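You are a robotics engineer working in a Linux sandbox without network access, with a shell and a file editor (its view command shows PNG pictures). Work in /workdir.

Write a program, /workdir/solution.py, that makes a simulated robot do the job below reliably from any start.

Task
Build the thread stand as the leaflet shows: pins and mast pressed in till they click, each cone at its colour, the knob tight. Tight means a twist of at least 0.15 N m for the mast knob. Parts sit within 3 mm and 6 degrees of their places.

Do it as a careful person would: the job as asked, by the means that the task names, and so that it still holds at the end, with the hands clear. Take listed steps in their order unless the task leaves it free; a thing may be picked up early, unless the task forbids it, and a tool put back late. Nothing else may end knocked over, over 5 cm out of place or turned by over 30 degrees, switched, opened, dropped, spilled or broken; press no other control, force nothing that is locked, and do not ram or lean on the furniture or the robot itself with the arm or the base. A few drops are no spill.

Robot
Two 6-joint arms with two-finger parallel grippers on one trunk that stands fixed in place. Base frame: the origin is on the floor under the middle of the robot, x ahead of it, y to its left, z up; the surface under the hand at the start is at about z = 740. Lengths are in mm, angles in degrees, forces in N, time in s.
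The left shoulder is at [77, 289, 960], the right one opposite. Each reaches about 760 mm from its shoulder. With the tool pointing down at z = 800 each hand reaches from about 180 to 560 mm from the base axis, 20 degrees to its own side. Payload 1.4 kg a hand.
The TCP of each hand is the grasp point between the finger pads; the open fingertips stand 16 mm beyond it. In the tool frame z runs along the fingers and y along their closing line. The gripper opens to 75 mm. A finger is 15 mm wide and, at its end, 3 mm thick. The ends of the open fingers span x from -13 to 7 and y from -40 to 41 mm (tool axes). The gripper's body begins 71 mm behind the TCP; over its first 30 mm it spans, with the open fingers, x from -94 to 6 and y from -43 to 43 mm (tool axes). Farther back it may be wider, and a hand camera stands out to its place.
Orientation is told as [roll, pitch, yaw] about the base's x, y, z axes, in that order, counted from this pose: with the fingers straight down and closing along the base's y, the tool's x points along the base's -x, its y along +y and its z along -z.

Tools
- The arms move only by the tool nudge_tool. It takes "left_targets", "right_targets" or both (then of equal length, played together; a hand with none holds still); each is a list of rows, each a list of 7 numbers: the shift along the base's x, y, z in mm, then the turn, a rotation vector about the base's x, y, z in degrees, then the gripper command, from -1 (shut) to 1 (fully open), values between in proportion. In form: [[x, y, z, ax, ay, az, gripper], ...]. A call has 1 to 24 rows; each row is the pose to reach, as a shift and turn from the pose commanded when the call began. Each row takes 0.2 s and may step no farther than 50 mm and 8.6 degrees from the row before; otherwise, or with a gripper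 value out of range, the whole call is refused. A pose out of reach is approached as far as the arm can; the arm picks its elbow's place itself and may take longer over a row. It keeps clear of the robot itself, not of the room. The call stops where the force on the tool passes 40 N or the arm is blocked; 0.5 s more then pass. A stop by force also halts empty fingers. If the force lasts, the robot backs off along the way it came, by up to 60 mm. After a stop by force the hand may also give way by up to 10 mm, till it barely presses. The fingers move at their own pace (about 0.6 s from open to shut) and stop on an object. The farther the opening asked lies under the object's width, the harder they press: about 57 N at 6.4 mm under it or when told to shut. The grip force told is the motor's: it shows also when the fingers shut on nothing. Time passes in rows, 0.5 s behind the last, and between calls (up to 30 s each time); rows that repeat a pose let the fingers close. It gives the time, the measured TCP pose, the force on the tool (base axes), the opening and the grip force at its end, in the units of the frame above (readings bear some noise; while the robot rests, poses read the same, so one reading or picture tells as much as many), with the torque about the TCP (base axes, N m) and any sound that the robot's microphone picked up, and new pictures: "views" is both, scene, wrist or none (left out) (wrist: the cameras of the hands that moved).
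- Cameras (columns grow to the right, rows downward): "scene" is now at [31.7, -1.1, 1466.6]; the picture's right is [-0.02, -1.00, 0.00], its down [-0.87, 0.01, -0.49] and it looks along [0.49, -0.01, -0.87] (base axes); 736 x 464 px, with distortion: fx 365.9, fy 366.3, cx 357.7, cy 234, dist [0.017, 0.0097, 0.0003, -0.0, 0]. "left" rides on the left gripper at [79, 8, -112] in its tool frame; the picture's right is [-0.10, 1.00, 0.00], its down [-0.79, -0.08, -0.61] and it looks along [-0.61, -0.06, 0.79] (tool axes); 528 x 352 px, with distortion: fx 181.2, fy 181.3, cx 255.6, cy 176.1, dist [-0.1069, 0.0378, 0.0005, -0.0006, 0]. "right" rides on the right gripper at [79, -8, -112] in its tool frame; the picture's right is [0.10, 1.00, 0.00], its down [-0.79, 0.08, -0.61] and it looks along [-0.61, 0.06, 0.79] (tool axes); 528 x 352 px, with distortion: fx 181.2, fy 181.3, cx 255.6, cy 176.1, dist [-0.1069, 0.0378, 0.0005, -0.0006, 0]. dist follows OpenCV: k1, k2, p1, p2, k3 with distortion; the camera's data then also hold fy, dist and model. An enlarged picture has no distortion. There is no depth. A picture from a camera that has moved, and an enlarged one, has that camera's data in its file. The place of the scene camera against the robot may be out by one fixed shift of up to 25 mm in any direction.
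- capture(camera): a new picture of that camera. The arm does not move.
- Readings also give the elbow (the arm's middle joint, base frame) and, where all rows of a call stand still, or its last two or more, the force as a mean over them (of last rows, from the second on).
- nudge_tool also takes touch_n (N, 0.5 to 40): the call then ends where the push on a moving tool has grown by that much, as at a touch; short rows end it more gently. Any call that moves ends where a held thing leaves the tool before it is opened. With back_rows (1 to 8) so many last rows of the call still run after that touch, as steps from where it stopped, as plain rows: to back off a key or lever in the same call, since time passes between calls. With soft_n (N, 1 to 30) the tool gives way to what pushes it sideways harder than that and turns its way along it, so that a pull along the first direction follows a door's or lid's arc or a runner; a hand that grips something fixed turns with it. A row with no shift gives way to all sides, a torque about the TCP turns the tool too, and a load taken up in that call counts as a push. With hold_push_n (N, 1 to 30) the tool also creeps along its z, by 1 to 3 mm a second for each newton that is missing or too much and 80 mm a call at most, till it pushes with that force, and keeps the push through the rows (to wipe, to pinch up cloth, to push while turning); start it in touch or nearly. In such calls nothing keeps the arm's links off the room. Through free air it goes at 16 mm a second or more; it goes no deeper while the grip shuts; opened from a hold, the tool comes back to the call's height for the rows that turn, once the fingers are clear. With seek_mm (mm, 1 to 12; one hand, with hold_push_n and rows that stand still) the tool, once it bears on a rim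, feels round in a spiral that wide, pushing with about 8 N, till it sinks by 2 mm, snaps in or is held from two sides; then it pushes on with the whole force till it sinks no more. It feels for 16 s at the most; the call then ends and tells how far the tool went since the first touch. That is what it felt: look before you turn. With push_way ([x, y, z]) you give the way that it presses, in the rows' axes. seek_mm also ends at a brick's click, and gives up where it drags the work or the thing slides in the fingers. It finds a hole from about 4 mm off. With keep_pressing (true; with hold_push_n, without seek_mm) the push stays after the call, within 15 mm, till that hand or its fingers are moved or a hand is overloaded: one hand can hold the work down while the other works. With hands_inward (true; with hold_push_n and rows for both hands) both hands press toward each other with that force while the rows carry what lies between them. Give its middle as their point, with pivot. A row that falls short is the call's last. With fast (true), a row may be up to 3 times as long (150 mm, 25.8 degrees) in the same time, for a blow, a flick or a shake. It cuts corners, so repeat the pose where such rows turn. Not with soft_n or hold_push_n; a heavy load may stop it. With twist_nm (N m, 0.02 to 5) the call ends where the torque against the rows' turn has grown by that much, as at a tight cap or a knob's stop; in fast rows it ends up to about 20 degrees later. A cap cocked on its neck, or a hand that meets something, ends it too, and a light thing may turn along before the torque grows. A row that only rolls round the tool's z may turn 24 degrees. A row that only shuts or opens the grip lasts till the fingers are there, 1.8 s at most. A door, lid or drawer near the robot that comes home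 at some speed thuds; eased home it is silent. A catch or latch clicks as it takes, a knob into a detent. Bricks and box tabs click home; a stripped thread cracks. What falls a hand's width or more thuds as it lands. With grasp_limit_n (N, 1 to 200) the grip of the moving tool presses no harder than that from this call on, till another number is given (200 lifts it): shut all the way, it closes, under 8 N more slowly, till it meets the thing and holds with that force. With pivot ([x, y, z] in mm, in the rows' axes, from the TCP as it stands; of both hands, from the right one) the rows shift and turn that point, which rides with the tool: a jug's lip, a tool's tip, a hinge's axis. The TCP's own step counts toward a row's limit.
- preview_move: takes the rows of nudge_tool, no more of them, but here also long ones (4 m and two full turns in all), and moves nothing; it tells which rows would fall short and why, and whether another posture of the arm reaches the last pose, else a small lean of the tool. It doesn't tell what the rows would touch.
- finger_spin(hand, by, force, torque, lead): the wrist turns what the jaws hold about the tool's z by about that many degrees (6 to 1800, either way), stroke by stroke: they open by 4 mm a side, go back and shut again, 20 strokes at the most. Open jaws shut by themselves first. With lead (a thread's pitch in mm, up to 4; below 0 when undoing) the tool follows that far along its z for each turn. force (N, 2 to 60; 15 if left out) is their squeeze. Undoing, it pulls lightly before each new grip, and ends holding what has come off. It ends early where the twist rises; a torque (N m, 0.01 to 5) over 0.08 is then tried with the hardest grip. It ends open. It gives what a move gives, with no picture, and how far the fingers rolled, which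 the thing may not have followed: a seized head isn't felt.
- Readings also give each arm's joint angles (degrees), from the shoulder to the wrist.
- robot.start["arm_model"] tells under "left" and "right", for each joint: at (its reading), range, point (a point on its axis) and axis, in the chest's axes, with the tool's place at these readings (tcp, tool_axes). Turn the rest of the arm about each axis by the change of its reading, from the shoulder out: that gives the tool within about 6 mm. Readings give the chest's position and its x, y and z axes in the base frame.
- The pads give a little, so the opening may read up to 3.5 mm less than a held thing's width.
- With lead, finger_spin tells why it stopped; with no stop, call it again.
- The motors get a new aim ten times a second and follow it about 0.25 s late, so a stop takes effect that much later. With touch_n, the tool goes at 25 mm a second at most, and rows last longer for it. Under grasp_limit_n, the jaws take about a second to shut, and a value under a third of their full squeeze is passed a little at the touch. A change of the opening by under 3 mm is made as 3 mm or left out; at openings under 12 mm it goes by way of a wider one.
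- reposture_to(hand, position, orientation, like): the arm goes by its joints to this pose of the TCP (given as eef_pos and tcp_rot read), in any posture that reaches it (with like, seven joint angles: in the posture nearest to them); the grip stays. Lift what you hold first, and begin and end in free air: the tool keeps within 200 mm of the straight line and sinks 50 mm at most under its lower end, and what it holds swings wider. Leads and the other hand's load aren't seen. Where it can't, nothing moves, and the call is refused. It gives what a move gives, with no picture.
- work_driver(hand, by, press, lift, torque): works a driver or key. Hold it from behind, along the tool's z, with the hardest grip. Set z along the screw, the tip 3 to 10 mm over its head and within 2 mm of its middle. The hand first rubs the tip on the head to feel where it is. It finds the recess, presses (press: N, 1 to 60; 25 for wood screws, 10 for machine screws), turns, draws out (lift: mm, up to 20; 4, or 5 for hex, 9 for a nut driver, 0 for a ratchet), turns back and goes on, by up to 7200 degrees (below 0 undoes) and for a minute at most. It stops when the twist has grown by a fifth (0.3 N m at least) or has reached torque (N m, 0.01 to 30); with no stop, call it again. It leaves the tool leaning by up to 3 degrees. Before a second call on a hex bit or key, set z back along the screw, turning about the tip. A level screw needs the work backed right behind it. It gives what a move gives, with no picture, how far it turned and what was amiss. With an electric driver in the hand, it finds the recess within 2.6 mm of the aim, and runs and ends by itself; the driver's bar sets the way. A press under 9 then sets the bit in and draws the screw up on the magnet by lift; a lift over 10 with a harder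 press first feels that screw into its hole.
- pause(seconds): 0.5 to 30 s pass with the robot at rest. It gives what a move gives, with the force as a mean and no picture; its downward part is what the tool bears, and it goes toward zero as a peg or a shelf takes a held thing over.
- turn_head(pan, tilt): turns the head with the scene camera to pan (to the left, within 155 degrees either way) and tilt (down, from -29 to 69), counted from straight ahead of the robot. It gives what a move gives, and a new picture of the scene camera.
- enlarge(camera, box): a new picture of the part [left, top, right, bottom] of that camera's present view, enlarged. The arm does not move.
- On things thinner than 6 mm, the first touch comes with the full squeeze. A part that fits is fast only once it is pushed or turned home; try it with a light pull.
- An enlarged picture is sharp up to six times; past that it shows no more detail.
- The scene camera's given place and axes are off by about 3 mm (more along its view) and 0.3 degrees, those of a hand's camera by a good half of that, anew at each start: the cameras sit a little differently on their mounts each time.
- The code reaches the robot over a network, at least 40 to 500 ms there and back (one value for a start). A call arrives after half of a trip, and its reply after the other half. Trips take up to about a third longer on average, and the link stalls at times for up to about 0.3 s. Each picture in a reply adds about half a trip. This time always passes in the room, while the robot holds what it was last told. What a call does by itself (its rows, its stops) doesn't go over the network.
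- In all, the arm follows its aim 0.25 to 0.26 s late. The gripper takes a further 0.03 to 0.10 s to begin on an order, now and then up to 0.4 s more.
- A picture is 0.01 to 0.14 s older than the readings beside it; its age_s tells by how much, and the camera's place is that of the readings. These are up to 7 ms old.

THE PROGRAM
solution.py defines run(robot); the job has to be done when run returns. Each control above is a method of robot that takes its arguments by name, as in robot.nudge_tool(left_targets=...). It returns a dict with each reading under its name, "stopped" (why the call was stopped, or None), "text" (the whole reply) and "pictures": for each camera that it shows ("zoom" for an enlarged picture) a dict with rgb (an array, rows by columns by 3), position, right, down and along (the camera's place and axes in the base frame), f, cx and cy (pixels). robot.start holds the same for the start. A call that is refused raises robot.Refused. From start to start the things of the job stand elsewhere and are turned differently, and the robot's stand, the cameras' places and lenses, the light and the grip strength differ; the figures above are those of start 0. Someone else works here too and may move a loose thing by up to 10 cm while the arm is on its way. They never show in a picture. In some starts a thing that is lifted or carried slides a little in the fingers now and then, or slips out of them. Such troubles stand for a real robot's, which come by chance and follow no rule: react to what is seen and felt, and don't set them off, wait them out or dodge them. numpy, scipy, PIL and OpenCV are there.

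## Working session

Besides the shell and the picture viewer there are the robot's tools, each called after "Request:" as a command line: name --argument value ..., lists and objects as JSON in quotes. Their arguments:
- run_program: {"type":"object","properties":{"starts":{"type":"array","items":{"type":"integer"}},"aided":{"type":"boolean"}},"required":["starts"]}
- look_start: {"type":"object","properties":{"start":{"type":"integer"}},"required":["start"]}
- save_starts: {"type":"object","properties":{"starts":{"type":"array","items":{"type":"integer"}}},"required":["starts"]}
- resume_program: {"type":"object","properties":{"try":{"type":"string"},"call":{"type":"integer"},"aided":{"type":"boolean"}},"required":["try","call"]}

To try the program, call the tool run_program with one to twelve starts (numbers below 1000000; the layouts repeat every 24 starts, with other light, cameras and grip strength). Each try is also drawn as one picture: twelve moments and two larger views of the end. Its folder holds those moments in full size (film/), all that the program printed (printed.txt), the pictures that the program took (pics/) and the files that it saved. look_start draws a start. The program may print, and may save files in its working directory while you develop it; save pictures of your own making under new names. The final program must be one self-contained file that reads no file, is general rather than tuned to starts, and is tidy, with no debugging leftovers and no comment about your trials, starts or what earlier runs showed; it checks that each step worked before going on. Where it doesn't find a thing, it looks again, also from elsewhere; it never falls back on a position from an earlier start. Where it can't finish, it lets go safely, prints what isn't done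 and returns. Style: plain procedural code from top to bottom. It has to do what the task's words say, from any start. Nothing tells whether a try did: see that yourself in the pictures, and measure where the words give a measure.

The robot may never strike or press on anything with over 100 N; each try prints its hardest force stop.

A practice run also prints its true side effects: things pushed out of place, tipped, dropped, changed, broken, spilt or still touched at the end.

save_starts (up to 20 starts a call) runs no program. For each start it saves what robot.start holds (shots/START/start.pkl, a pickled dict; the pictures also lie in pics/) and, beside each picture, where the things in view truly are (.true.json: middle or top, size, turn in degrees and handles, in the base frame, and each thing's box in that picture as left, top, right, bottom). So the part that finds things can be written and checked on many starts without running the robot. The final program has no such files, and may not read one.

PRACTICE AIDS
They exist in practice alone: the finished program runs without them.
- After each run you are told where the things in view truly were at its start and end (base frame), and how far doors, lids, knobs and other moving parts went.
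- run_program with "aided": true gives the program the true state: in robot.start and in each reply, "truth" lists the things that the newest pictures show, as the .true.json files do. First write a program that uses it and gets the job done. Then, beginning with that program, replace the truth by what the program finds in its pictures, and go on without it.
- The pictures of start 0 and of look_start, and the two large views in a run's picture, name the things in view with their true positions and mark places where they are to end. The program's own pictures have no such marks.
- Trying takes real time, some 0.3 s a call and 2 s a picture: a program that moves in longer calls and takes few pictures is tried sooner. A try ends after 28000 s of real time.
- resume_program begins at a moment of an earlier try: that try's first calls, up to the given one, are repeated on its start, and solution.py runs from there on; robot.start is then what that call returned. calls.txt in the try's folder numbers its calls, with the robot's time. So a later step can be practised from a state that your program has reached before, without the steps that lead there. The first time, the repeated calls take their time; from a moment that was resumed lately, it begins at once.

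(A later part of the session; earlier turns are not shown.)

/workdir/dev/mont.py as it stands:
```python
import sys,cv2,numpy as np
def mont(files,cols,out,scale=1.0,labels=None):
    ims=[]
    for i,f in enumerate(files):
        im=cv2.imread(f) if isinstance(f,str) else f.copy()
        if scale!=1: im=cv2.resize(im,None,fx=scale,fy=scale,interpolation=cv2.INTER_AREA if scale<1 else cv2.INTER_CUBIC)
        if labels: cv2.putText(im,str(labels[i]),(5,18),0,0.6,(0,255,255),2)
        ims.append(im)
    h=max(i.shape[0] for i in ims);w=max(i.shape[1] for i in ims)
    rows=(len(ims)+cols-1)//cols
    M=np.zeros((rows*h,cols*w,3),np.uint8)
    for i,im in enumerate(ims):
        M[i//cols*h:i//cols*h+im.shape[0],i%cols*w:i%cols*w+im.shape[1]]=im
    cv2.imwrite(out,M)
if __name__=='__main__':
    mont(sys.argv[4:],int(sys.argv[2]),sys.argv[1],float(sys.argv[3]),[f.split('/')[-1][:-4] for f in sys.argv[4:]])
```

```bash
cd /workdir; cat dev/src/05_dev.py dev/src/10_head.py dev/src/20_arms.py
```

```text
import pickle, time
import numpy as np, cv2
np.set_printoptions(precision=1, suppress=True, linewidth=220)
LOGF = []
def log(*a):
    if not LOGF: LOGF.append(open('log.txt', 'w'))
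    t = S.get('reading', {}).get('time', 0)
    print(f'[{S.get("calls",0)} {t:.0f}s]', *[round(float(x), 2) if isinstance(x, (float, np.floating)) else x for x in a], file=LOGF[0], flush=True)
def dump(name, view, *edge_sets):
    im = np.ascontiguousarray(view['rgb'][:, :, ::-1])
    for k, e in enumerate(edge_sets):
        if len(e):
            for p in project(view, e[:, :3]): cv2.circle(im, tuple(np.round(np.clip(p,-999,9999)).astype(int)), 1 if k else 0, [(255, 0, 255), (0, 255, 0), (0, 0, 255)][k % 3], -1)
    cv2.imwrite(f'{S.get("calls",0):04d}_{name}.jpg', im, [1, 88])
def note(what, *a):
    if what == 'locate':
        hand, view, edges, x, share, count = a
        log('locate', hand, x, share, count, '' if view['located'] else 'FAILED')
class Spy:
    def __init__(s, robot): s.r = robot; s.start = robot.start; s.Refused = robot.Refused
    def __getattr__(s, name):
        def call(**kw):
            S['calls'] = S.get('calls', 0) + 1
            r = getattr(s.r, name)(**kw)
            if 'truth' in r: S['truth'] = r['truth']
            known = ('time', 'left_', 'right_', 'chest', 'head', 'left joints', 'right joints')
            extra = [l for l in r['text'].split('\n') if not l.startswith(known)]
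            if name != 'enlarge' and (extra or r['stopped']): log('  SAYS', name, r['stopped'], '|', ' | '.join(l for l in extra if not r['stopped'] or r['stopped'] not in l))
            return r
        return call
def state(hand, tag='', goal=None):
    r = S['reading']; t = tool(hand)
    log(tag, hand, 'at', t[0], 'miss' if goal else '', difference(t, goal) if goal else '', 'F', r[hand + '_force'], 'T', r[hand + '_ft_torque'], 'w', r[hand + '_gripper_width'], 'g', r[hand + '_grip_force'])
"""Builds the thread stand of the leaflet with two soft arms.

Everything is measured in pictures.  The head camera finds the base and the parts; the hand cameras
find the base again and so tell where the hands truly are, which the motors' readings do not.
Lengths are in mm, angles in degrees.
"""
import itertools

import cv2
import numpy as np
from scipy.ndimage import gaussian_filter1d

UP = np.array([0., 0., 1.])
EYE3 = np.eye(3)
DOWN = np.diag([-1., 1., -1.])
HANDS = ('left', 'right')

# Heights of the table, the mat on it and the top of the stand's base.
TABLE, MAT, DECK = 740., 751., 769.
PIN_HOLES = (122., 52., -52., -122.)

# The state of a run: the robot, its last reading, both arms and all that has been found.
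S = {}


class Trouble(Exception):
    """A step did not work out."""


# ---------------------------------------------------------------- geometry

def turn(vector):
    return cv2.Rodrigues(np.radians(np.asarray(vector, float)))[0]


def turn_of(matrix):
    return np.degrees(cv2.Rodrigues(np.asarray(matrix, float))[0].ravel())


def length(vector):
    return float(np.linalg.norm(vector))


def unit(vector):
    return vector / max(length(vector), 1e-9)


def heading(vector):
    return float(np.degrees(np.arctan2(vector[1], vector[0])))


def wrapped(angle, period=360.):
    return (angle + period / 2) % period - period / 2


def about_z(angle):
    return turn([0, 0, angle])


def leaning(yaw, tilt):
    """The tool pointing down, its tip swung outward by tilt toward the direction yaw."""
    return about_z(yaw) @ turn([0, -tilt, 0]) @ DOWN


def swing(start, end):
    """The shortest turn that brings one direction onto another."""
    axis = np.cross(start, end)
    return turn(unit(axis) * np.degrees(np.arctan2(length(axis), start @ end)))


def compose(a, b):
    return a[0] + a[1] @ b[0], a[1] @ b[1]


def inverse(a):
    return -a[1].T @ a[0], a[1].T


def shifted(pose, shift):
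    return pose[0] + shift, pose[1]


def between(a, b, share):
    return a[0] + share * (b[0] - a[0]), turn(share * turn_of(b[1] @ a[1].T)) @ a[1]


def difference(a, b):
    """The shift and the turn that lead from pose b to pose a."""
    return np.r_[a[0] - b[0], turn_of(a[1] @ b[1].T)]


def displaced(pose, step):
    return pose[0] + step[:3], turn(step[3:]) @ pose[1]


def jacobian(function, x, step=1e-3):
    value = function(x)
    return value, np.stack([(function(x + step * e) - value) / step for e in np.eye(len(x))], -1)


# ---------------------------------------------------------------- the arms

UPPER_ARM, FOREARM, FOREARM_BEND, WRIST = 264., 252.24, 13.76, 74.
TCP_FROM_WRIST = np.array([44., 0., 166.3])
JOINT_LOW = np.array([-140., -80., 2., -88., 2., -118.])
JOINT_HIGH = np.array([140., 115., 175., 88., 178., 118.])
JOINT_PLAY = np.array([.08, .22, .25, .45, .45, .45])

# Spread of the errors of a reading: six joint offsets, a shift, the camera's mount (shift and turn)
# and a remainder (shift and turn) that holds only near the present posture.
ERROR_SPREAD = np.array([.6, .6, .6, 3, 3, 3, 15, 15, 15, 1.5, 1.5, 1.5, .3, .3, .3, .7, .7, .7, .17, .17, .17])


def side_of(hand):
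    return 1. if hand == 'right' else -1.


def other(hand):
    return 'left' if hand == 'right' else 'right'


def shoulder(hand):
    return S[hand]['shoulder']


def joints(hand, pose):
    """The joint angles for a read pose, and how far the arm is stretched between shoulder and wrist."""
    side = side_of(hand)
    wrist = pose[0] - pose[1] @ TCP_FROM_WRIST - shoulder(hand)
    azimuth = heading(wrist)
    local = about_z(-azimuth) @ pose[1]
    sway = -np.arcsin(np.clip(local[1, 2], -1, 1))
    pitch = np.arctan2(local[0, 2], local[2, 2]) % (2 * np.pi)
    roll = np.arctan2(local[1, 0], local[1, 1])
    out = np.hypot(wrist[0], wrist[1]) - 20 - WRIST * np.sin(pitch)
    high = wrist[2] - WRIST * np.cos(pitch)
    stretch = np.hypot(out, high)
    bend = np.arccos(np.clip((stretch ** 2 - UPPER_ARM ** 2 - FOREARM ** 2) / (2 * UPPER_ARM * FOREARM), -1, 1))
    lift = np.arctan2(out, high) - np.arctan2(FOREARM * np.sin(bend), UPPER_ARM + FOREARM * np.cos(bend))
    elbow = bend + np.radians(FOREARM_BEND)
    angles = np.degrees([0, lift, elbow, pitch - lift - elbow, np.pi / 2 + side * sway, side * roll])
    angles[0] = side * azimuth
    return angles, float(stretch)


def forward(hand, angles):
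    side = side_of(hand)
    slopes = np.radians([angles[1], angles[1] + angles[2] - FOREARM_BEND, angles[1:4].sum()])
    links = np.array([UPPER_ARM, FOREARM, WRIST])
    plane = about_z(side * angles[0])
    axes = plane @ turn([0, angles[1:4].sum(), 0]) @ turn([side * (angles[4] - 90), 0, 0]) @ about_z(side * angles[5])
    wrist = shoulder(hand) + plane @ [20 + links @ np.sin(slopes), 0, links @ np.cos(slopes)]
    return wrist + axes @ TCP_FROM_WRIST, axes


def true_of(hand, read, errors=None):
    """Where the tool truly is at a read pose."""
    e = S[hand]['errors'] if errors is None else errors
    place, axes = forward(hand, joints(hand, read)[0] + e[:6])
    return displaced((place + e[6:9] + axes @ e[9:12], axes @ turn(e[12:15])), e[15:])


def joints_for(hand, true):
    """The joint readings at which the tool truly has a pose, and the arm's stretch there."""
    e = S[hand]['errors']
    place, axes = displaced(true, -e[15:])
    axes = axes @ turn(-e[12:15])
    angles, stretch = joints(hand, (place - e[6:9] - axes @ e[9:12], axes))
    return angles - e[:6], stretch


def reach_margin(hand, true):
    """What is left to the arm's limits at a pose, in mm of stretch or thirds of a degree."""
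    angles, stretch = joints_for(hand, true)
    return min(513 - stretch, stretch - 200, 3 * (angles - JOINT_LOW).min(), 3 * (JOINT_HIGH - angles).min())


def reading(hand):
    roll, pitch, yaw = S['reading'][hand + '_tcp_rot']
    axes = about_z(yaw) @ turn([0, pitch, 0]) @ turn([roll, 0, 0]) @ DOWN
    return np.array(S['reading'][hand + '_eef_pos'], float), axes


def tool(hand):
    return true_of(hand, reading(hand))


def opening(hand):
    return float(S['reading'][hand + '_gripper_width'])


def start_arms():
    for hand in HANDS:
        start = S['robot'].start
        picture = start['pictures'][hand]
        read = reading(hand)
        axis = np.array(start['chest position'], float) + start['arm_model'][hand]['point'][0]
        S[hand] = dict(
            shoulder=np.array([axis[0], axis[1], start['chest position'][2]]), command=read, grip=1., holds=None,
            errors=np.zeros(21), doubt=np.diag(ERROR_SPREAD ** 2), checked_at=None, lens=picture,
            mount=compose(inverse(read), camera_pose(picture)))


def send(hand, reads, grips=None, **options):
    """Plays read poses as the rows of one call."""
    arm = S[hand]
    grips = [arm['grip']] * len(reads) if grips is None else grips
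    rows = [[float(v) for v in (*difference(pose, arm['command']), grip)] for pose, grip in zip(reads, grips)]
    S['reading'] = reply = S['robot'].nudge_tool(**{hand + '_targets': rows}, views='none', **options)
    arm['command'], arm['grip'] = reads[-1], grips[-1]
    lag = difference(arm['command'], reading(hand))
    if reply['stopped'] or 'hold_push_n' in options or length(lag[:3]) > 18 or length(lag[3:]) > 5:
        arm['command'] = reading(hand)
    return reply


def rows_to(start, end, shift=40., angle=7.5):
    step = difference(end, start)
    count = int(np.ceil(max(length(step[:3]) / shift, length(step[3:]) / angle, 1e-6)))
    return [between(start, end, (k + 1) / count) for k in range(count)]


def command_for(hand, true):
    """The command that brings the tool to a true pose, with a little more for the joints' friction."""
    angles = joints_for(hand, true)[0]
    way = angles - joints(hand, reading(hand))[0]
    return forward(hand, angles + JOINT_PLAY * np.clip(way / .15, -1, 1))


def move(hand, *poses, shift=40., rest=1, **options):
    """Moves through true poses; returns the last reply."""
    reads = [S[hand]['command']]
    for goal in [forward(hand, joints_for(hand, pose)[0]) for pose in poses[:-1]] + [command_for(hand, poses[-1])]:
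        reads += rows_to(reads[-1], goal, shift)
    reads = reads[1:] + reads[-1:] * rest
    for first in range(0, len(reads), 24):
        reply = send(hand, reads[first:first + 24], **options)
        if reply['stopped']:
            break
    return reply


def settle(hand, goal, within=.7, point=(0, 0, 0), tries=6):
    """Creeps up to a true pose till the given point of the tool is near its place."""
    arm = S[hand]
    for attempt in range(tries + 1):
        now = tool(hand)
        miss = goal[0] + goal[1] @ point - now[0] - now[1] @ point
        askew = length(difference(goal, now)[3:])
        if attempt == tries or (np.hypot(length(miss[:2]), .5 * miss[2]) < within and askew < 1.2):
            return length(miss[:2])
        aim = goal if askew > .8 else shifted(now, miss)
        way = joints_for(hand, aim)[0] - joints(hand, reading(hand))[0]
        lead = joints(hand, arm['command'])[0] - joints(hand, reading(hand))[0]
        slack = np.clip(.7 * JOINT_PLAY - lead * np.sign(way), 0, 1.4 * JOINT_PLAY) * np.clip(way / .2, -1, 1)
        command = forward(hand, joints(hand, arm['command'])[0] + way + slack)
        if send(hand, rows_to(arm['command'], command, 10.) + [command])['stopped']:
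            raise Trouble('the hand met something')


def set_opening(hand, width, **options):
    grip = float(np.clip(width / 37.5 - 1, -1, 1))
    return send(hand, [S[hand]['command']] * 2, [grip] * 2, **options)
```

```bash
cd /workdir; cat dev/src/30_cameras.py dev/src/40_shapes.py
```

```text
# ---------------------------------------------------------------- cameras and edges

GREY = np.array([.33, .34, .33])


def camera_pose(picture):
    axes = np.stack([picture['right'], picture['down'], picture['along']], 1)
    u, _, v = np.linalg.svd(axes)
    return np.array(picture['position'], float), u @ v


def project(view, points, pose=None):
    place, axes = view['pose'] if pose is None else pose
    local = (np.asarray(points, float) - place) @ axes
    depth = np.maximum(local[..., 2], 1.)
    x, y = local[..., 0] / depth, local[..., 1] / depth
    if 'dist' in view:
        r2 = np.minimum(x * x + y * y, 4.)
        k = 1 + r2 * (view['dist'][0] + r2 * view['dist'][1])
        x, y = k * x, k * y
    return np.stack([view['f'] * x + view['cx'], view.get('fy', view['f']) * y + view['cy']], -1)


def in_view(view, points, border=4):
    height, width = view['rgb'].shape[:2]
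    pixels = project(view, points)
    ray = np.asarray(points, float) - view['pose'][0]
    ahead = ray @ view['pose'][1][:, 2] > .4 * np.linalg.norm(ray, axis=-1)
    return ahead & (pixels >= border).all(-1) & (pixels <= [width - 1 - border, height - 1 - border]).all(-1)


def on_level(view, pixels, height):
    """The points at a height that pixels of an undistorted view show."""
    pixels = np.asarray(pixels, float)
    local = np.concatenate([(pixels - [view['cx'], view['cy']]) / view['f'], np.ones(pixels.shape[:-1] + (1,))], -1)
    rays = local @ view['pose'][1].T
    return view['pose'][0] + rays * ((height - view['pose'][0][2]) / np.minimum(rays[..., 2], -.02))[..., None]


def view_of(picture, camera):
    """A picture with its camera's true pose, as far as that is known."""
    view = dict(picture, camera=camera, image=cv2.GaussianBlur(picture['rgb'].astype(np.float32) / 255, (0, 0), .6))
    if camera == 'scene':
        view['pose'] = displaced(camera_pose(picture), S['head_error'])
    else:
        view['read'] = compose(camera_pose(picture), inverse(S[camera]['mount']))
        view['opening'] = opening(camera)
        view['pose'] = compose(true_of(camera, view['read']), S[camera]['mount'])
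    return view


def enlarged(camera, box=None):
    """A sharp picture of a box of a camera's view, or of all of it."""
    height, width = S['robot'].start['pictures'][camera]['rgb'].shape[:2]
    left, top, right, bottom = (0, 0, width - 1, height - 1) if box is None else box
    wide = min(max(right - left, (bottom - top) * width / height, width / 6), width - 1)
    high = wide * (height - 1) / (width - 1)
    x = np.clip((left + right - wide) / 2, 0, width - 1 - wide)
    y = np.clip((top + bottom - high) / 2, 0, height - 1 - high)
    reply = S['robot'].enlarge(camera=camera, box=[float(v) for v in (x, y, x + wide, y + high)])
    return view_of(reply['pictures']['zoom'], camera)


def close_up(camera, points, margin=10.):
    """A sharp picture that just shows the points, with a margin in mm round them."""
    if camera == 'scene':
        lens = S['head']
        pose = displaced(camera_pose(lens), S['head_error'])
    else:
        lens = S[camera]['lens']
        pose = compose(tool(camera), S[camera]['mount'])
    points = np.atleast_2d(points)
    pixels = project(lens, points, pose)
    spare = margin * lens['f'] / np.linalg.norm(points - pose[0], axis=1).min()
    return enlarged(camera, np.r_[pixels.min(0) - spare, pixels.max(0) + spare])


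# An edge sample is a row: its point, the way out of the shape, the way along the edge, and the colour
# step expected on the way out (zeros: any step).

def line_edge(start, end, outward, spacing, step=(0, 0, 0)):
    start, end = np.asarray(start, float), np.asarray(end, float)
    count = max(2, int(length(end - start) / spacing))
    points = start + ((np.arange(count) + .7) / (count + .4))[:, None] * (end - start)
    return np.c_[points, np.tile(np.r_[outward, unit(end - start), step], (count, 1))]


def box_edges(x0, x1, y0, y1, z, spacing, step=(0, 0, 0)):
    return np.vstack([line_edge((x0, y0, z), (x1, y0, z), (0, -1, 0), spacing, step),
                      line_edge((x1, y0, z), (x1, y1, z), (1, 0, 0), spacing, step),
                      line_edge((x1, y1, z), (x0, y1, z), (0, 1, 0), spacing, step),
                      line_edge((x0, y1, z), (x0, y0, z), (-1, 0, 0), spacing, step)])


def ring_edge(centre, radius, count, step=(0, 0, 0)):
    angles = (np.arange(count) + .5) * 2 * np.pi / count
    outward = np.c_[np.cos(angles), np.sin(angles), np.zeros(count)]
    return np.c_[centre + radius * outward, outward, np.cross(UP, outward), np.tile(step, (count, 1))]


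def placed(edges, pose):
    place, axes = pose
    return np.c_[edges[:, :3] @ axes.T + place, edges[:, 3:6] @ axes.T, edges[:, 6:9] @ axes.T, edges[:, 9:]]


def edge_normals(view, edges, pose=None):
    pixels = project(view, edges[:, :3], pose)
    along = project(view, edges[:, :3] + .05 * edges[:, 6:9], pose) - pixels
    outward = project(view, edges[:, :3] + .05 * edges[:, 3:6], pose) - pixels
    normals = np.c_[along[:, 1], -along[:, 0]] / np.maximum(np.linalg.norm(along, axis=1), 1e-9)[:, None]
    return pixels, normals * np.where((normals * outward).sum(1) < 0, -1, 1)[:, None]


def find_edges(view, edges, reach, pose=None):
    """Looks across each edge sample, by up to reach pixels: the pixels found, their normals, which were."""
    pixels, normals = edge_normals(view, edges, pose)
    offsets = np.arange(-np.ceil(reach) - 2, np.ceil(reach) + 2.1, .5)
    spots = (pixels[:, None] + offsets[:, None] * normals[:, None]).astype(np.float32)
    colours = cv2.remap(view['image'], spots[..., 0], spots[..., 1], cv2.INTER_LINEAR, borderMode=cv2.BORDER_REPLICATE)
    slopes = 2 * gaussian_filter1d(colours, max(1.6, reach / 5), axis=1, order=1)
    signed = edges[:, 9:].any(1)[:, None]
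    strength = np.where(signed, (slopes * edges[:, None, 9:]).sum(2), .6 * np.linalg.norm(slopes, axis=2))
    before, here, after = strength[:, 3:-5], strength[:, 4:-4], strength[:, 5:-3]
    score = np.where((here >= before) & (here > after) & (here > .008), np.sqrt(np.abs(here)), 0)
    best = (score * np.exp(-.5 * (offsets[4:-4] / reach) ** 2)).argmax(1)
    rows = np.arange(len(edges))
    a, b, c = before[rows, best], here[rows, best], after[rows, best]
    offset = offsets[4:-4][best] + np.clip(.25 * (a - c) / np.minimum(a - 2 * b + c, -1e-9), -.5, .5)
    return pixels + offset[:, None] * normals, normals, score[rows, best] > 0


def fit_edges(scenes, prior, reaches, start=None):
    """Fits numbers with a prior spread (a covariance) to edges in pictures.

    scenes(x) lists (view, edges, camera pose).  Returns the numbers, what the pictures alone tell of them
    (an information matrix), and the share and the number of the samples that lie on an edge.
    """
    stiffness = np.linalg.inv(prior)
    x = np.zeros(len(prior)) if start is None else np.array(start, float)
    told, good = 0 * prior, np.zeros(0, bool)
    for reach in reaches:
        found = [find_edges(view, edges, reach, pose) for view, edges, pose in scenes(x) if len(edges)]
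        if not found:
            break
        pixels, normals, seen = (np.concatenate(part) for part in zip(*found))

        def misses(numbers):
            drawn = np.vstack([project(view, edges[:, :3], pose) for view, edges, pose in scenes(numbers)])
            return ((drawn - pixels) * normals).sum(1)

        miss, slope = jacobian(misses, x)
        scale = max(.35, reach / 4)
        step = np.zeros(len(x))
        for _ in range(6):
            weight = seen / (1 + ((miss + slope @ step) / scale) ** 2) / (2.5 * scale) ** 2
            told = slope.T * weight @ slope
            step = -np.linalg.solve(told + stiffness, slope.T * weight @ miss + stiffness @ x)
        x = x + step
        good = seen & (np.abs(miss + slope @ step) < 1.)
    return x, told, float(good.mean()) if len(good) else 0., int(good.sum())


# ---------------------------------------------------------------- shapes

# A thing is a dict with its kind and its pose: the middle of its foot, and its axes with z along it.
# Round things have (height, radius) up their side; square ones half their sides and their height.
ROUND = {
    'pin': ((0, 4.), (72, 4.), (82, 1.4)),
    'disc': ((0, 25.), (5, 25.)),
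    'holder': ((0, 12.5), (30, 8.5)),
    'cone': ((0, 24.), (76, 16.), (76.01, 9.), (85, 9.)),
    'knob': ((0, 15.), (11, 15.), (14, 12.)),
}
SQUARE = {
    'mast': (5., 7., 178.),
    'bar': (9., 138., 8.),
    'base': (45.5, 158., 18.),
    'rack': (13.5, 82., 22.),
    'block': (18., 20., 22.),
    'cleat': (54., 166., 10.),
    'mat': (174., 374., 11.),
    'leaflet': (4., 215., 300.),
}


def distance_to(thing, points):
    """How far points lie outside a thing (inside: below zero)."""
    local = (points - thing['pose'][0]) @ thing['pose'][1]
    if thing['kind'] in ROUND:
        heights, radii = np.array(ROUND[thing['kind']]).T
        beyond = np.stack([np.hypot(local[..., 0], local[..., 1]) - np.interp(local[..., 2], heights, radii),
                           np.abs(local[..., 2] - heights[-1] / 2) - heights[-1] / 2], -1)
    else:
        half_x, half_y, height = SQUARE[thing['kind']]
        beyond = np.abs(local - [0, 0, height / 2]) - [half_x, half_y, height / 2]
    return np.linalg.norm(np.maximum(beyond, 0), axis=-1) + np.minimum(beyond.max(-1), 0)


def height_of(kind):
    return ROUND[kind][-1][0] if kind in ROUND else SQUARE[kind][2]


def size_of(kind):
    """The radius of a ball that holds a thing."""
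    wide = ROUND[kind][0][1] if kind in ROUND else np.hypot(*SQUARE[kind][:2])
    return float(np.hypot(wide, height_of(kind) / 2))


def point_of(thing, height):
    return thing['pose'][0] + thing['pose'][1][:, 2] * height


def middle_of(thing):
    return point_of(thing, height_of(thing['kind']) / 2)


def hull_points(kind):
    if kind in ROUND:
        return np.vstack([ring_edge(np.array([0, 0, z]), radius, 16)[:, :3] for z, radius in ROUND[kind]])
    half_x, half_y, height = SQUARE[kind]
    return np.array(list(itertools.product((-half_x, half_x), np.linspace(-half_y, half_y, 2 + int(half_y / 8)),
                                           np.linspace(0, height, 2 + int(height / 20)))))


def finger_points(width):
    """Corners of the two wedges that the fingers are, in the tool's axes."""
    wedge = np.array([(4.5, 0, 15), (4.5, 3, 15), (-9, 0, 15), (-9, 3, 15), (-18, 0, 0), (-18, 7, 0), (4.5, 7, 0),
                      (4.5, 0, -20), (4.5, 14, -20), (-30, 14, -20), (-30, 0, -20), (4.5, 20, -40), (-20, 26, -40),
                      (-48, 0, -42), (-48, 22, -42), (4.5, 0, -62), (4.5, 26, -62), (-45, 26, -60), (-94, 26, -60),
                      (-94, 0, -60), (-94, 26, -72), (4.5, 26, -72)], float) + [0, width / 2, 0]
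    return wedge, wedge * [1, -1, 1]


def hand_balls(hand, width):
    """Balls (x, y, z, radius) in the tool's axes that cover the hand and its camera."""
    fingers = np.vstack(finger_points(width))
    lens, axes = S[hand]['mount']
    camera = lens - 11 * axes[:, 2]
    body = [(x, y, -82, 11) for x in (-84, -58, -30, -4) for y in (-42, -14, 14, 42)]
    body += [(-44, 0, -112, 32), (-44, 0, -150, 34), (-44, 0, -195, 48), (-85, 0, -105, 18), (*camera, 17)]
    body += [(x, camera[1], -124, 9) for x in (5, 25, 45, 65)]
    return np.vstack([np.c_[fingers, np.zeros(len(fingers))], body])


def standing_things(without=()):
    held = [S[hand]['holds'] for hand in HANDS]
    return [thing for thing in S['fixed'] + S['parts'] if not any(thing is t for t in (*without, *held))]


def clearance(balls, things):
    """The least gap between balls in the room and things or the table."""
    gap = float((balls[:, 2] - balls[:, 3]).min() - TABLE)
    for thing in things:
        near = np.linalg.norm(balls[:, :3] - middle_of(thing), axis=1) - balls[:, 3] - size_of(thing['kind']) < gap
        if near.any():
            gap = min(gap, float((distance_to(thing, balls[near, :3]) - balls[near, 3]).min()))
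    return gap


def carried(balls, pose):
    return np.c_[balls[:, :3] @ pose[1].T + pose[0], balls[:, 3]]


def held_pose(hand, tool_pose=None):
    return compose(tool(hand) if tool_pose is None else tool_pose, S[hand]['holds']['in_hand'])


def hidden(view, points, without=()):
    """Which points other things or the camera's own hand hide in a view."""
    eye = view['pose'][0]
    rays = eye - points
    far = np.linalg.norm(rays, axis=1)
    rays = rays / far[:, None]
    things = [thing for thing in standing_things(without) if thing['kind'] not in ('mat', 'cleat')]
    things += [dict(kind=S[hand]['holds']['kind'], pose=held_pose(hand)) for hand in HANDS
               if S[hand]['holds'] is not None and not any(S[hand]['holds'] is t for t in without)]
    covered = np.zeros(len(points), bool)
    for thing in things:
        size = size_of(thing['kind'])
        closest = ((middle_of(thing) - points) * rays).sum(1)
        near = np.linalg.norm(points + closest[:, None] * rays - middle_of(thing), axis=1) < size + 2
        if near.any():
            steps = np.clip(closest[near, None] + np.arange(-size, size + 3, 3.), 6, far[near, None])
            gaps = distance_to(thing, points[near, None] + steps[..., None] * rays[near, None]).min(1)
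            covered[near] |= gaps < (-.5 if thing['kind'] == 'base' else 1.)
    if view['camera'] in HANDS:
        mask = np.zeros(view['rgb'].shape[:2], np.uint8)
        body = np.array([(x, y, z) for x in (-94, 6) for y in (-55, 55) for z in (-64, -115)], float)
        for piece in (*finger_points(view['opening']), body):
            corners = np.clip(project(view, piece, S[view['camera']]['mount']), -9000, 9000)
            cv2.fillConvexPoly(mask, cv2.convexHull(corners.astype(np.int32)), 1)
        mask = cv2.dilate(mask, np.ones((int(view['f'] / 35) | 1,) * 2, np.uint8))
        u, v = np.clip(project(view, points), 0, np.array(mask.shape[::-1]) - 1).astype(int).T
        covered |= mask[v, u] > 0
    return covered


def visible(view, edges, without=()):
    keep = in_view(view, edges[:, :3])
    keep[keep] = ~hidden(view, edges[keep, :3], without)
    return keep
```

```bash
cd /workdir; cat dev/src/50_base.py dev/x_common.py dev/x1.py
```

```text
# ---------------------------------------------------------------- the base, and the hands' true places

COLOURS = {'yellow': (.85, .68, .12), 'green': (.2, .58, .28), 'red': (.75, .13, .13), 'blue': (.13, .3, .72)}
CREAM = np.array([.88, .84, .68])


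def base_edges(colours=None):
    """The edges of the base and of the mat under it, from the top of the mast's hole."""
    edges = [box_edges(-55, 36, -158, 158, 0, 7, -GREY), box_edges(-5.3, 5.3, -7.3, 7.3, 0, 4, GREY),
             box_edges(-244.3, 104, -374, 374, MAT - DECK, 14, (.7, .3, 0))]
    for k, y in enumerate(PIN_HOLES):
        step = unit(CREAM - COLOURS[colours[k]]) * .6 if colours else (0, 0, 0)
        edges += [box_edges(-50.1, -33.1, y - 17, y + 17, .45, 5, step), ring_edge(np.array([0, y, 0]), 4.3, 8, GREY)]
    return np.vstack(edges)


def on_base(x=0., y=0., z=0.):
    return compose(S['base'], (np.array([x, y, z]), EYE3))


def plan_view(view, height, x_range, y_range, scale):
    """The view laid flat on a level: rows run along x, columns along y."""
    x, y = np.meshgrid(np.arange(*x_range, scale), np.arange(*y_range, scale), indexing='ij')
    pixels = project(view, np.stack([x, y, 0 * x + height], -1)).astype(np.float32)
    return cv2.remap(view['image'], pixels[..., 0], pixels[..., 1], cv2.INTER_LINEAR)


def spot_base(view):
    """The rough pose of the base: a long pale board on a dark ground."""
    flat = plan_view(view, DECK, (150, 850), (-550, 550), 3.) @ GREY.astype(np.float32)
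    x, y = np.meshgrid(np.arange(-40, 41) * 3., np.arange(-70, 71) * 3., indexing='ij')
    best = (-1, None)
    for yaw in np.arange(-24, 25, 3):
        u, v, _ = np.moveaxis(np.stack([x, y, 0 * x], -1) @ about_z(yaw), -1, 0)
        pattern = ((u > -58) & (u < 36) & (np.abs(v) < 158)).astype(np.float32)
        for hole in PIN_HOLES:
            pattern[(u > -50) & (u < -33) & (np.abs(v - hole) < 17)] = .5
        mask = ((u > -100) & (u < 80) & (np.abs(v) < 195)).astype(np.float32)
        match = np.nan_to_num(cv2.matchTemplate(flat, pattern, cv2.TM_CCOEFF_NORMED, mask=mask), posinf=0)
        _, score, _, (column, row) = cv2.minMaxLoc(match)
        if score > best[0]:
            best = (score, (np.array([150 + 3. * (row + 40), -550 + 3. * (column + 70), DECK]), about_z(yaw)))
    return best[1] if best[0] > .55 else None


def fit_base(views, spread, reaches, colours=None):
    """Fits the base's place and turn, and the head camera's height and lean."""
    model, base, error = base_edges(colours), S['base'], S['head_error']
    shown = [model[in_view(view, placed(model, base)[:, :3])] for view in views]

    def outcome(x):
        return (base[0] + [x[0], x[1], 0], about_z(x[2]) @ base[1]), error + [0, 0, x[3], x[4], x[5], 0]

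    def scenes(x):
        pose, head = outcome(x)
        return [(view, placed(edges, pose), displaced(camera_pose(view), head)) for view, edges in zip(views, shown)]

    x, _, share, _ = fit_edges(scenes, np.diag(np.square(spread)), reaches)
    S['base'], S['head_error'] = outcome(x)
    for view in views:
        view['pose'] = displaced(camera_pose(view), S['head_error'])
    return share


def colour_at(view, point):
    u, v = np.round(project(view, point)).astype(int)
    return view['image'][max(v - 2, 0):v + 3, max(u - 2, 0):u + 3].reshape(-1, 3).mean(0)


def read_labels(view):
    """The colour of the label before each pin hole."""
    seen = [unit(colour_at(view, on_base(-41.5, y)[0])) for y in PIN_HOLES]
    return max(itertools.permutations(COLOURS),
               key=lambda order: sum(colour @ unit(np.array(COLOURS[name])) for colour, name in zip(seen, order)))


def find_base():
    for pan, tilt in ((-3, 57), (-3, 48), (15, 57), (-20, 57)):
        S['head'] = S['robot'].turn_head(pan=pan, tilt=tilt)['pictures']['scene']
        S['head_error'] = np.zeros(6)
        view = enlarged('scene')
        S['base'] = spot_base(view)
        if S['base'] is None:
            continue
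        fit_base([view], (10, 10, 3, 15, .1, .1), (7, 5, 4, 3, 2, 2))
        near = close_up('scene', [on_base(x, y)[0] for x in (-60, 40) for y in (-160, 160)], 15)
        S['labels'] = read_labels(near)
        if fit_base([near, view], (5, 5, 1, 8, .25, .25), (6, 4, 3, 2, 1.5), S['labels']) > .6:
            S['marks'] = placed(base_edges(S['labels']), S['base'])
            S['fixed'] = [dict(kind='mat', pose=on_base(-70, 0, TABLE - DECK)),
                          dict(kind='cleat', pose=on_base(-9.5, 0, MAT - DECK)),
                          dict(kind='base', pose=on_base(-9.5, 0, MAT - DECK))]
            return
    raise Trouble('the base is not to be seen')


def rough_turn(view, edges):
    """The turn of a hand camera that lays the edges best on its picture."""
    soft = cv2.GaussianBlur(view['image'], (0, 0), 2)
    across, down = cv2.Sobel(soft, -1, 1, 0) / 8, cv2.Sobel(soft, -1, 0, 1) / 8
    limit = np.array(soft.shape[1::-1]) - 1
    best = (-np.inf, None)
    for angles in itertools.product(np.arange(-15, 15.1, 1.25), np.arange(-15, 15.1, 1.25), (-6, -3, 0, 3, 6)):
        step = np.r_[0, 0, 0, view['pose'][1] @ angles]
        pixels, normals = edge_normals(view, edges, displaced(view['pose'], step))
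        inside = ((pixels > 0) & (pixels < limit)).all(1)
        u, v = np.round(pixels[inside]).astype(int).T
        slopes = across[v, u] * normals[inside, :1] + down[v, u] * normals[inside, 1:]
        score = np.tanh((slopes * edges[inside, 9:]).sum(1) / .03).sum()
        if score > best[0]:
            best = (score, step)
    return best[1]


def locate(hand, view=None):
    """Corrects a hand's errors by the base and the mat in its camera's picture; returns the view."""
    arm = S[hand]
    view = enlarged(hand) if view is None else view
    if arm['checked_at'] is not None:
        gone = difference(view['read'], arm['checked_at'])
        keep = np.r_[np.ones(15), np.full(6, .9 * np.exp(-length(gone[:3]) / 120 - length(gone[3:]) / 25))]
        arm['errors'] = arm['errors'] * keep
        arm['doubt'] = arm['doubt'] * np.outer(keep, keep) + np.diag((1 - keep ** 2) * ERROR_SPREAD ** 2)
    arm['checked_at'] = view['read']
    view['pose'] = pose = compose(true_of(hand, view['read']), arm['mount'])
    _, slope = jacobian(lambda e: difference(compose(true_of(hand, view['read'], e), arm['mount']), pose),
                        arm['errors'], .01)
    prior = slope @ arm['doubt'] @ slope.T
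    vague = np.sqrt(np.trace(prior[3:, 3:])) > 1.5
    start = rough_turn(view, S['marks'][::2][in_view(view, S['marks'][::2, :3])]) if vague else np.zeros(6)
    view['pose'] = displaced(pose, start)
    edges = S['marks'][visible(view, S['marks'])]
    reaches = (10, 8, 6, 4, 3, 2, 1.5) if vague else np.array([4, 2.5, 1.5]) * max(1, view['f'] / 250)
    x, told, share, count = fit_edges(lambda x: [(view, edges, displaced(pose, x))], prior, reaches, start)
    view['located'] = count >= (120 if vague else 25) and share > (.6 if vague else .45)
    note('locate', hand, view, edges, x, share, count)  #DEV
    if view['located']:
        gain = arm['doubt'] @ slope.T @ np.linalg.inv(prior)
        arm['errors'] = arm['errors'] + gain @ x
        arm['doubt'] = arm['doubt'] - gain @ (prior - np.linalg.inv(np.linalg.inv(prior) + told)) @ gain.T
    view['pose'] = compose(true_of(hand, view['read']), arm['mount'])
    return view

def begin(robot):
    S.clear(); S.update(robot=Spy(robot), reading=robot.start, fixed=[], parts=[]); start_arms()
    T={'left':(np.array([230,500,1000.]),leaning(45,0)),'right':(np.array([200,-530,1010.]),leaning(-55,0))}
    for h in HANDS:
        p,R=tool(h); move(h,(np.array([p[0]-20,p[1],1000]),R),T[h])
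    S['park']=T
    find_base(); log('base',S['base'][0],turn_of(S['base'][1]),S['head_error'],S['labels'])
    b=[t for t in robot.start['truth'] if t['name']=='thread guide bar'][0]['centre']
    S['true_base']=(np.array([b[0]+170,b[1]-10,769.]),EYE3)
def from_truth(p): return compose(compose(S['base'],inverse(S['true_base'])),(np.array(p,float),EYE3))
def facing(hand,p): return heading(p-shoulder(hand))
def calibrate(hand):
    for d,dy,tilt in (((-170,0,190),0,15),((-130,60,130),-25,30),((-120,-60,120),25,35)):
        p=on_base(*d)[0]; p[1]-=side_of(hand)*50
        move(hand,(p,leaning(facing(hand,p)+dy,tilt)),rest=2); locate(hand)
    log('errors',S[hand]['errors'])
def above(pose,h): return shifted(pose,h*UP)
def down_way(hand):
    return [float(v) for v in reading(hand)[1]@tool(hand)[1].T@-UP]
def run(robot):
    begin(robot); h='right'; calibrate(h)
    for k in (0,1):
        pin=on_base(55,-212.5-45*k,-18); tilt=(45,40)[k]
        g=(pin[0]+62*UP,leaning(facing(h,pin[0]),tilt))
        set_opening(h,30)
        move(h,above(g,75),above(g,35),rest=2); locate(h); state(h,'pre',above(g,35))
        move(h,g,shift=15,rest=2); state(h,'at',g); settle(h,g); state(h,'settled',g); locate(h); state(h,'seen',g); settle(h,g)
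        dump('grasp',close_up(h,[g[0]+30*UP,g[0]-50*UP])); dump('graspS',close_up('scene',[g[0]+30*UP,g[0]-60*UP]))
        set_opening(h,0); state(h,'shut',g)
        inh=compose(inverse(tool(h)),pin); inh[0][1]=0
        move(h,above(g,15),above(g,50),shift=10); state(h,'lifted')
        hole=on_base(0,PIN_HOLES[k+1+k])
        t=(hole[0]+62*UP,leaning(facing(h,hole[0]),tilt))
        t=shifted(t,hole[0]-compose(t,inh)[0])
        move(h,above(t,60),above(t,25),rest=2); locate(h)
        move(h,above(t,4),shift=10,rest=2); state(h,'over',above(t,4)); settle(h,above(t,4),point=inh[0]); state(h,'settled',above(t,4))
        v=locate(h); state(h,'seen',above(t,4)); settle(h,above(t,4),point=inh[0]); state(h,'settled',above(t,4))
        e=placed(np.vstack([ring_edge(np.array([0,0,z]),4,10) for z in (0,20,40,82)]),compose(tool(h),inh))
        dump('over',close_up(h,[hole[0]+70*UP,hole[0]-10*UP]),S['marks'],e); dump('overS',close_up('scene',[hole[0]+90*UP,hole[0]-10*UP]),S['marks'],e)
        if k==0:
            r=move(h,above(t,-14),shift=3,touch_n=6); state(h,'touch',t)
            dump('in',close_up(h,[hole[0]+70*UP,hole[0]-10*UP]),S['marks'])
        r=send(h,[S[h]['command']]*3,hold_push_n=25,seek_mm=4,push_way=down_way(h)); state(h,'seek',t)
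        dump('in',close_up(h,[hole[0]+70*UP,hole[0]-10*UP]),S['marks'])
        set_opening(h,30); state(h,'open',t)
        move(h,above(tool(h),80),shift=20)
    move(h,(np.array([400,-200,990.]),leaning(0,20)))
    e=np.vstack([placed(np.vstack([ring_edge(np.array([0,0,z]),r,10) for z,r in ((12,4),(82,1.5))]),on_base(0,y,-12)) for y in PIN_HOLES])
    dump('end',close_up('scene',e[:,:3]),e)
```

```bash
cd /workdir; ls runs/009_start5 runs/009_start5/film; cat runs/009_start5/log.txt | cut -c1-260; cd runs/009_start5; python3 ../../dev/mont.py ../../dev/a.png 3 0.8 0021_grasp.jpg 0022_graspS.jpg 0038_over.jpg 0039_overS.jpg 0041_in.jpg 0043_in.jpg
```

```text
runs/009_start5:
0021_grasp.jpg
0022_graspS.jpg
0038_over.jpg
0039_overS.jpg
0041_in.jpg
0043_in.jpg
0054_grasp.jpg
0055_graspS.jpg
0068_over.jpg
0069_overS.jpg
0071_in.jpg
0075_end.jpg
calls.txt
film
film.png
log.txt
pics
printed.txt
solution.py

runs/009_start5/film:
00_0s.png
01_5s.png
02_13s.png
03_19s.png
04_31s.png
05_37s.png
06_53s.png
07_59s.png
08_70s.png
09_76s.png
10_99s.png
11_100s.png
[5 5s] base [544.4   0.8 769. ] [ 0.   0.  -0.1] [  0.    0.  -11.7   0.    0.1   0. ] ('yellow', 'green', 'red', 'blue')
[7 10s] locate right [ 2.2 -8.1  4.1 -1.1  0.4 -0.2] 0.94 296 
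[9 13s] locate right [-0.2 -1.4 -2.3  0.1  0.1  0.2] 0.87 262 
[11 15s] locate right [ 1.  -2.5 -1.5 -0.  -0.1 -0.1] 0.93 299 
[11 15s] errors [-0.2  0.3 -0.2  0.7  0.4 -0.3  3.7 -7.7  0.2  1.8  0.1 -1.3  0.   0.1 -0.   0.4 -0.7 -0.5 -0.   0.  -0.1]
[14 19s] locate right [-1.3  0.1  0.2  0.2 -0.2 -0.1] 0.79 89 
[14 19s] pre right at [ 599.2 -211.5  851.4] miss [ 0.   0.2  3.4  0.1 -0.5 -0. ] F [-0.7, 0.2, 1.4] T [-0.01, 0.06, 0.05] w 30.0 g 0.1
[15 21s] at right at [ 597.6 -212.   812.3] miss [-1.5 -0.3 -0.7 -0.1  0.3  0. ] F [-0.1, 0.1, 0.5] T [-0.02, 0.04, 0.03] w 30.0 g 0.1
[16 22s] settled right at [ 598.7 -211.4  812.5] miss [-0.5  0.3 -0.5 -0.   0.1  0.1] F [-3.4, -1.6, 1.0] T [-0.01, -0.02, -0.02] w 30.0 g 0.0
[17 22s] locate right [ 0.8 -0.2 -0.7  0.1 -0.2  0. ] 0.77 95 
[17 22s] seen right at [ 599.7 -211.5  812.1] miss [ 0.5  0.2 -0.9  0.  -0.1  0.1] F [-3.4, -1.6, 1.0] T [-0.01, -0.02, -0.02] w 30.0 g 0.0
[23 27s] shut right at [ 600.  -211.6  814.4] miss [ 0.8  0.1  1.4  0.  -0.1  0. ] F [0.5, 0.0, 0.1] T [0.03, -0.02, -0.03] w 6.8 g 54.4
[24 29s] lifted right at [ 599.4 -212.8  861.2]   F [-0.1, -0.4, -1.9] T [0.0, -0.06, -0.01] w 6.8 g 53.5
[26 31s] locate right [-1.1 -0.5 -2.3 -0.1 -0.1  0. ] 0.88 158 
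[27 33s] over right at [544.2  51.9 834.5] miss [-1.  -1.5 -1.8 -0.3  0.3 -0. ] F [0.4, 0.4, 0.7] T [0.0, 0.07, -0.02] w 6.8 g 54.0
[33 39s] settled right at [547.1  54.2 839.2] miss [ 1.9  0.8  2.8 -0.1  0.  -0. ] F [-2.8, -1.8, 0.3] T [0.05, -0.05, -0.01] w 6.8 g 53.7
[34 39s] locate right [-0.1 -0.  -1.   0.  -0.1  0. ] 0.86 155 
[34 39s] seen right at [547.1  54.3 838.6] miss [ 1.9  0.9  2.2 -0.  -0.  -0. ] F [-2.8, -1.8, 0.3] T [0.05, -0.05, -0.01] w 6.8 g 53.7
[37 42s] settled right at [545.2  53.8 836.8] miss [-0.   0.4  0.4  0.1 -0.2 -0. ] F [3.3, 3.7, -0.9] T [0.02, 0.03, 0.0] w 6.8 g 54.3
[40 42s]   SAYS nudge_tool stopped in row 11 (right hand): the force on the tool changed by as much as was asked; the commanded pose now lies on the row's line, as far along as the tool got | 
[40 45s] touch right at [546.   53.5 824.2] miss [ 0.8  0.1 -8.1  0.4 -0.4 -0.1] F [-0.8, -0.7, 1.2] T [0.0, 0.03, 0.0] w 6.8 g 53.7
[42 45s]   SAYS nudge_tool stopped in row 3 (right hand): it sank and bears again, or is held from two sides; the commanded pose is now the measured one | the right tool went since the first touch: [1.0, 1.2, -5.1] | heard: snap
[42 53s] seek right at [545.7  57.3 817. ] miss [  0.5   4.  -15.3   3.7  -5.9  -0.3] F [-5.7, -5.6, 3.9] T [0.07, -0.1, 0.02] w 6.8 g 54.6
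[44 55s] open right at [546.7  56.7 818.8] miss [  1.4   3.3 -13.5   3.8  -6.1  -0.4] F [0.1, -0.1, 0.4] T [0.0, 0.01, -0.01] w 29.8 g 0.0
[48 62s] locate right [ 0.1  0.4  0.3  0.2 -0.2 -0.1] 0.83 79 
[48 62s] pre right at [ 594.1 -256.2  846.4] miss [-5.   0.5 -1.6  0.6  1.2 -0.1] F [-0.6, 0.0, 1.9] T [-0.03, 0.05, -0.03] w 29.8 g 0.0
[49 63s] at right at [ 596.6 -256.6  807.4] miss [-2.5  0.2 -5.6  0.   1.   0.1] F [0.8, 0.1, 1.2] T [0.03, 0.06, 0.01] w 29.8 g 0.0
[52 66s] settled right at [ 598.8 -257.   813.1] miss [-0.2 -0.3  0.1 -0.1 -0.   0.1] F [3.0, 0.0, -1.1] T [0.05, 0.0, 0.01] w 29.8 g 0.2
[53 66s] locate right [-0.4  0.4 -0.8  0.1 -0.1 -0. ] 0.73 61 
[53 66s] seen right at [ 598.5 -256.7  812.4] miss [-0.6  0.1 -0.6 -0.  -0.1  0.1] F [3.0, 0.0, -1.1] T [0.05, 0.0, 0.01] w 29.8 g 0.2
[56 68s] shut right at [ 598.3 -256.6  812.6] miss [-0.8  0.2 -0.4 -0.1 -0.   0. ] F [-0.7, 0.0, 0.7] T [0.05, 0.0, 0.01] w 6.5 g 54.6
[57 70s] lifted right at [ 596.8 -256.7  857.1]   F [-0.4, 0.0, -2.5] T [0.01, -0.03, -0.06] w 6.5 g 54.2
[59 72s] locate right [ 0.1  0.4 -0.1  0.1  0.1  0.1] 0.91 266 
[60 74s] over right at [ 540.1 -122.1  829.3] miss [-3.4 -0.6 -5.3 -0.2  0.8  0.2] F [-0.6, -0.5, 2.4] T [-0.04, 0.07, -0.01] w 6.5 g 54.3
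[66 80s] settled right at [ 544.1 -121.7  835.5] miss [ 0.6 -0.3  0.9  0.1 -0.2 -0. ] F [2.2, 0.1, -1.3] T [0.0, -0.01, 0.01] w 6.5 g 53.8
[67 80s] locate right [-0.3  0.1 -0.6 -0.  -0.   0.1] 0.89 260 
[67 80s] seen right at [ 543.8 -121.8  835. ] miss [ 0.3 -0.3  0.4  0.1 -0.2  0. ] F [2.2, 0.1, -1.3] T [0.0, -0.01, 0.01] w 6.5 g 53.8
[67 80s] settled right at [ 543.8 -121.8  835. ] miss [ 0.3 -0.3  0.4  0.1 -0.2  0. ] F [2.2, 0.1, -1.3] T [0.0, -0.01, 0.01] w 6.5 g 53.8
[70 80s]   SAYS nudge_tool stopped in row 3 (right hand): it sank and bears again, or is held from two sides; the commanded pose is now the measured one | the right tool went since the first touch: [2.4, 0.2, -5.6] | heard: snap
[70 94s] seek right at [ 547.5 -121.7  815.5] miss [  4.   -0.3 -15.1   4.7  -9.1   0.5] F [-7.0, -3.0, 8.5] T [-0.13, -0.12, -0.06] w 6.8 g 54.0
[72 96s] open right at [ 547.6 -121.   816.7] miss [  4.1   0.4 -13.9   4.8  -9.2   0.5] F [-0.6, 0.0, -0.7] T [0.03, 0.01, -0.02] w 29.5 g 0.1
```

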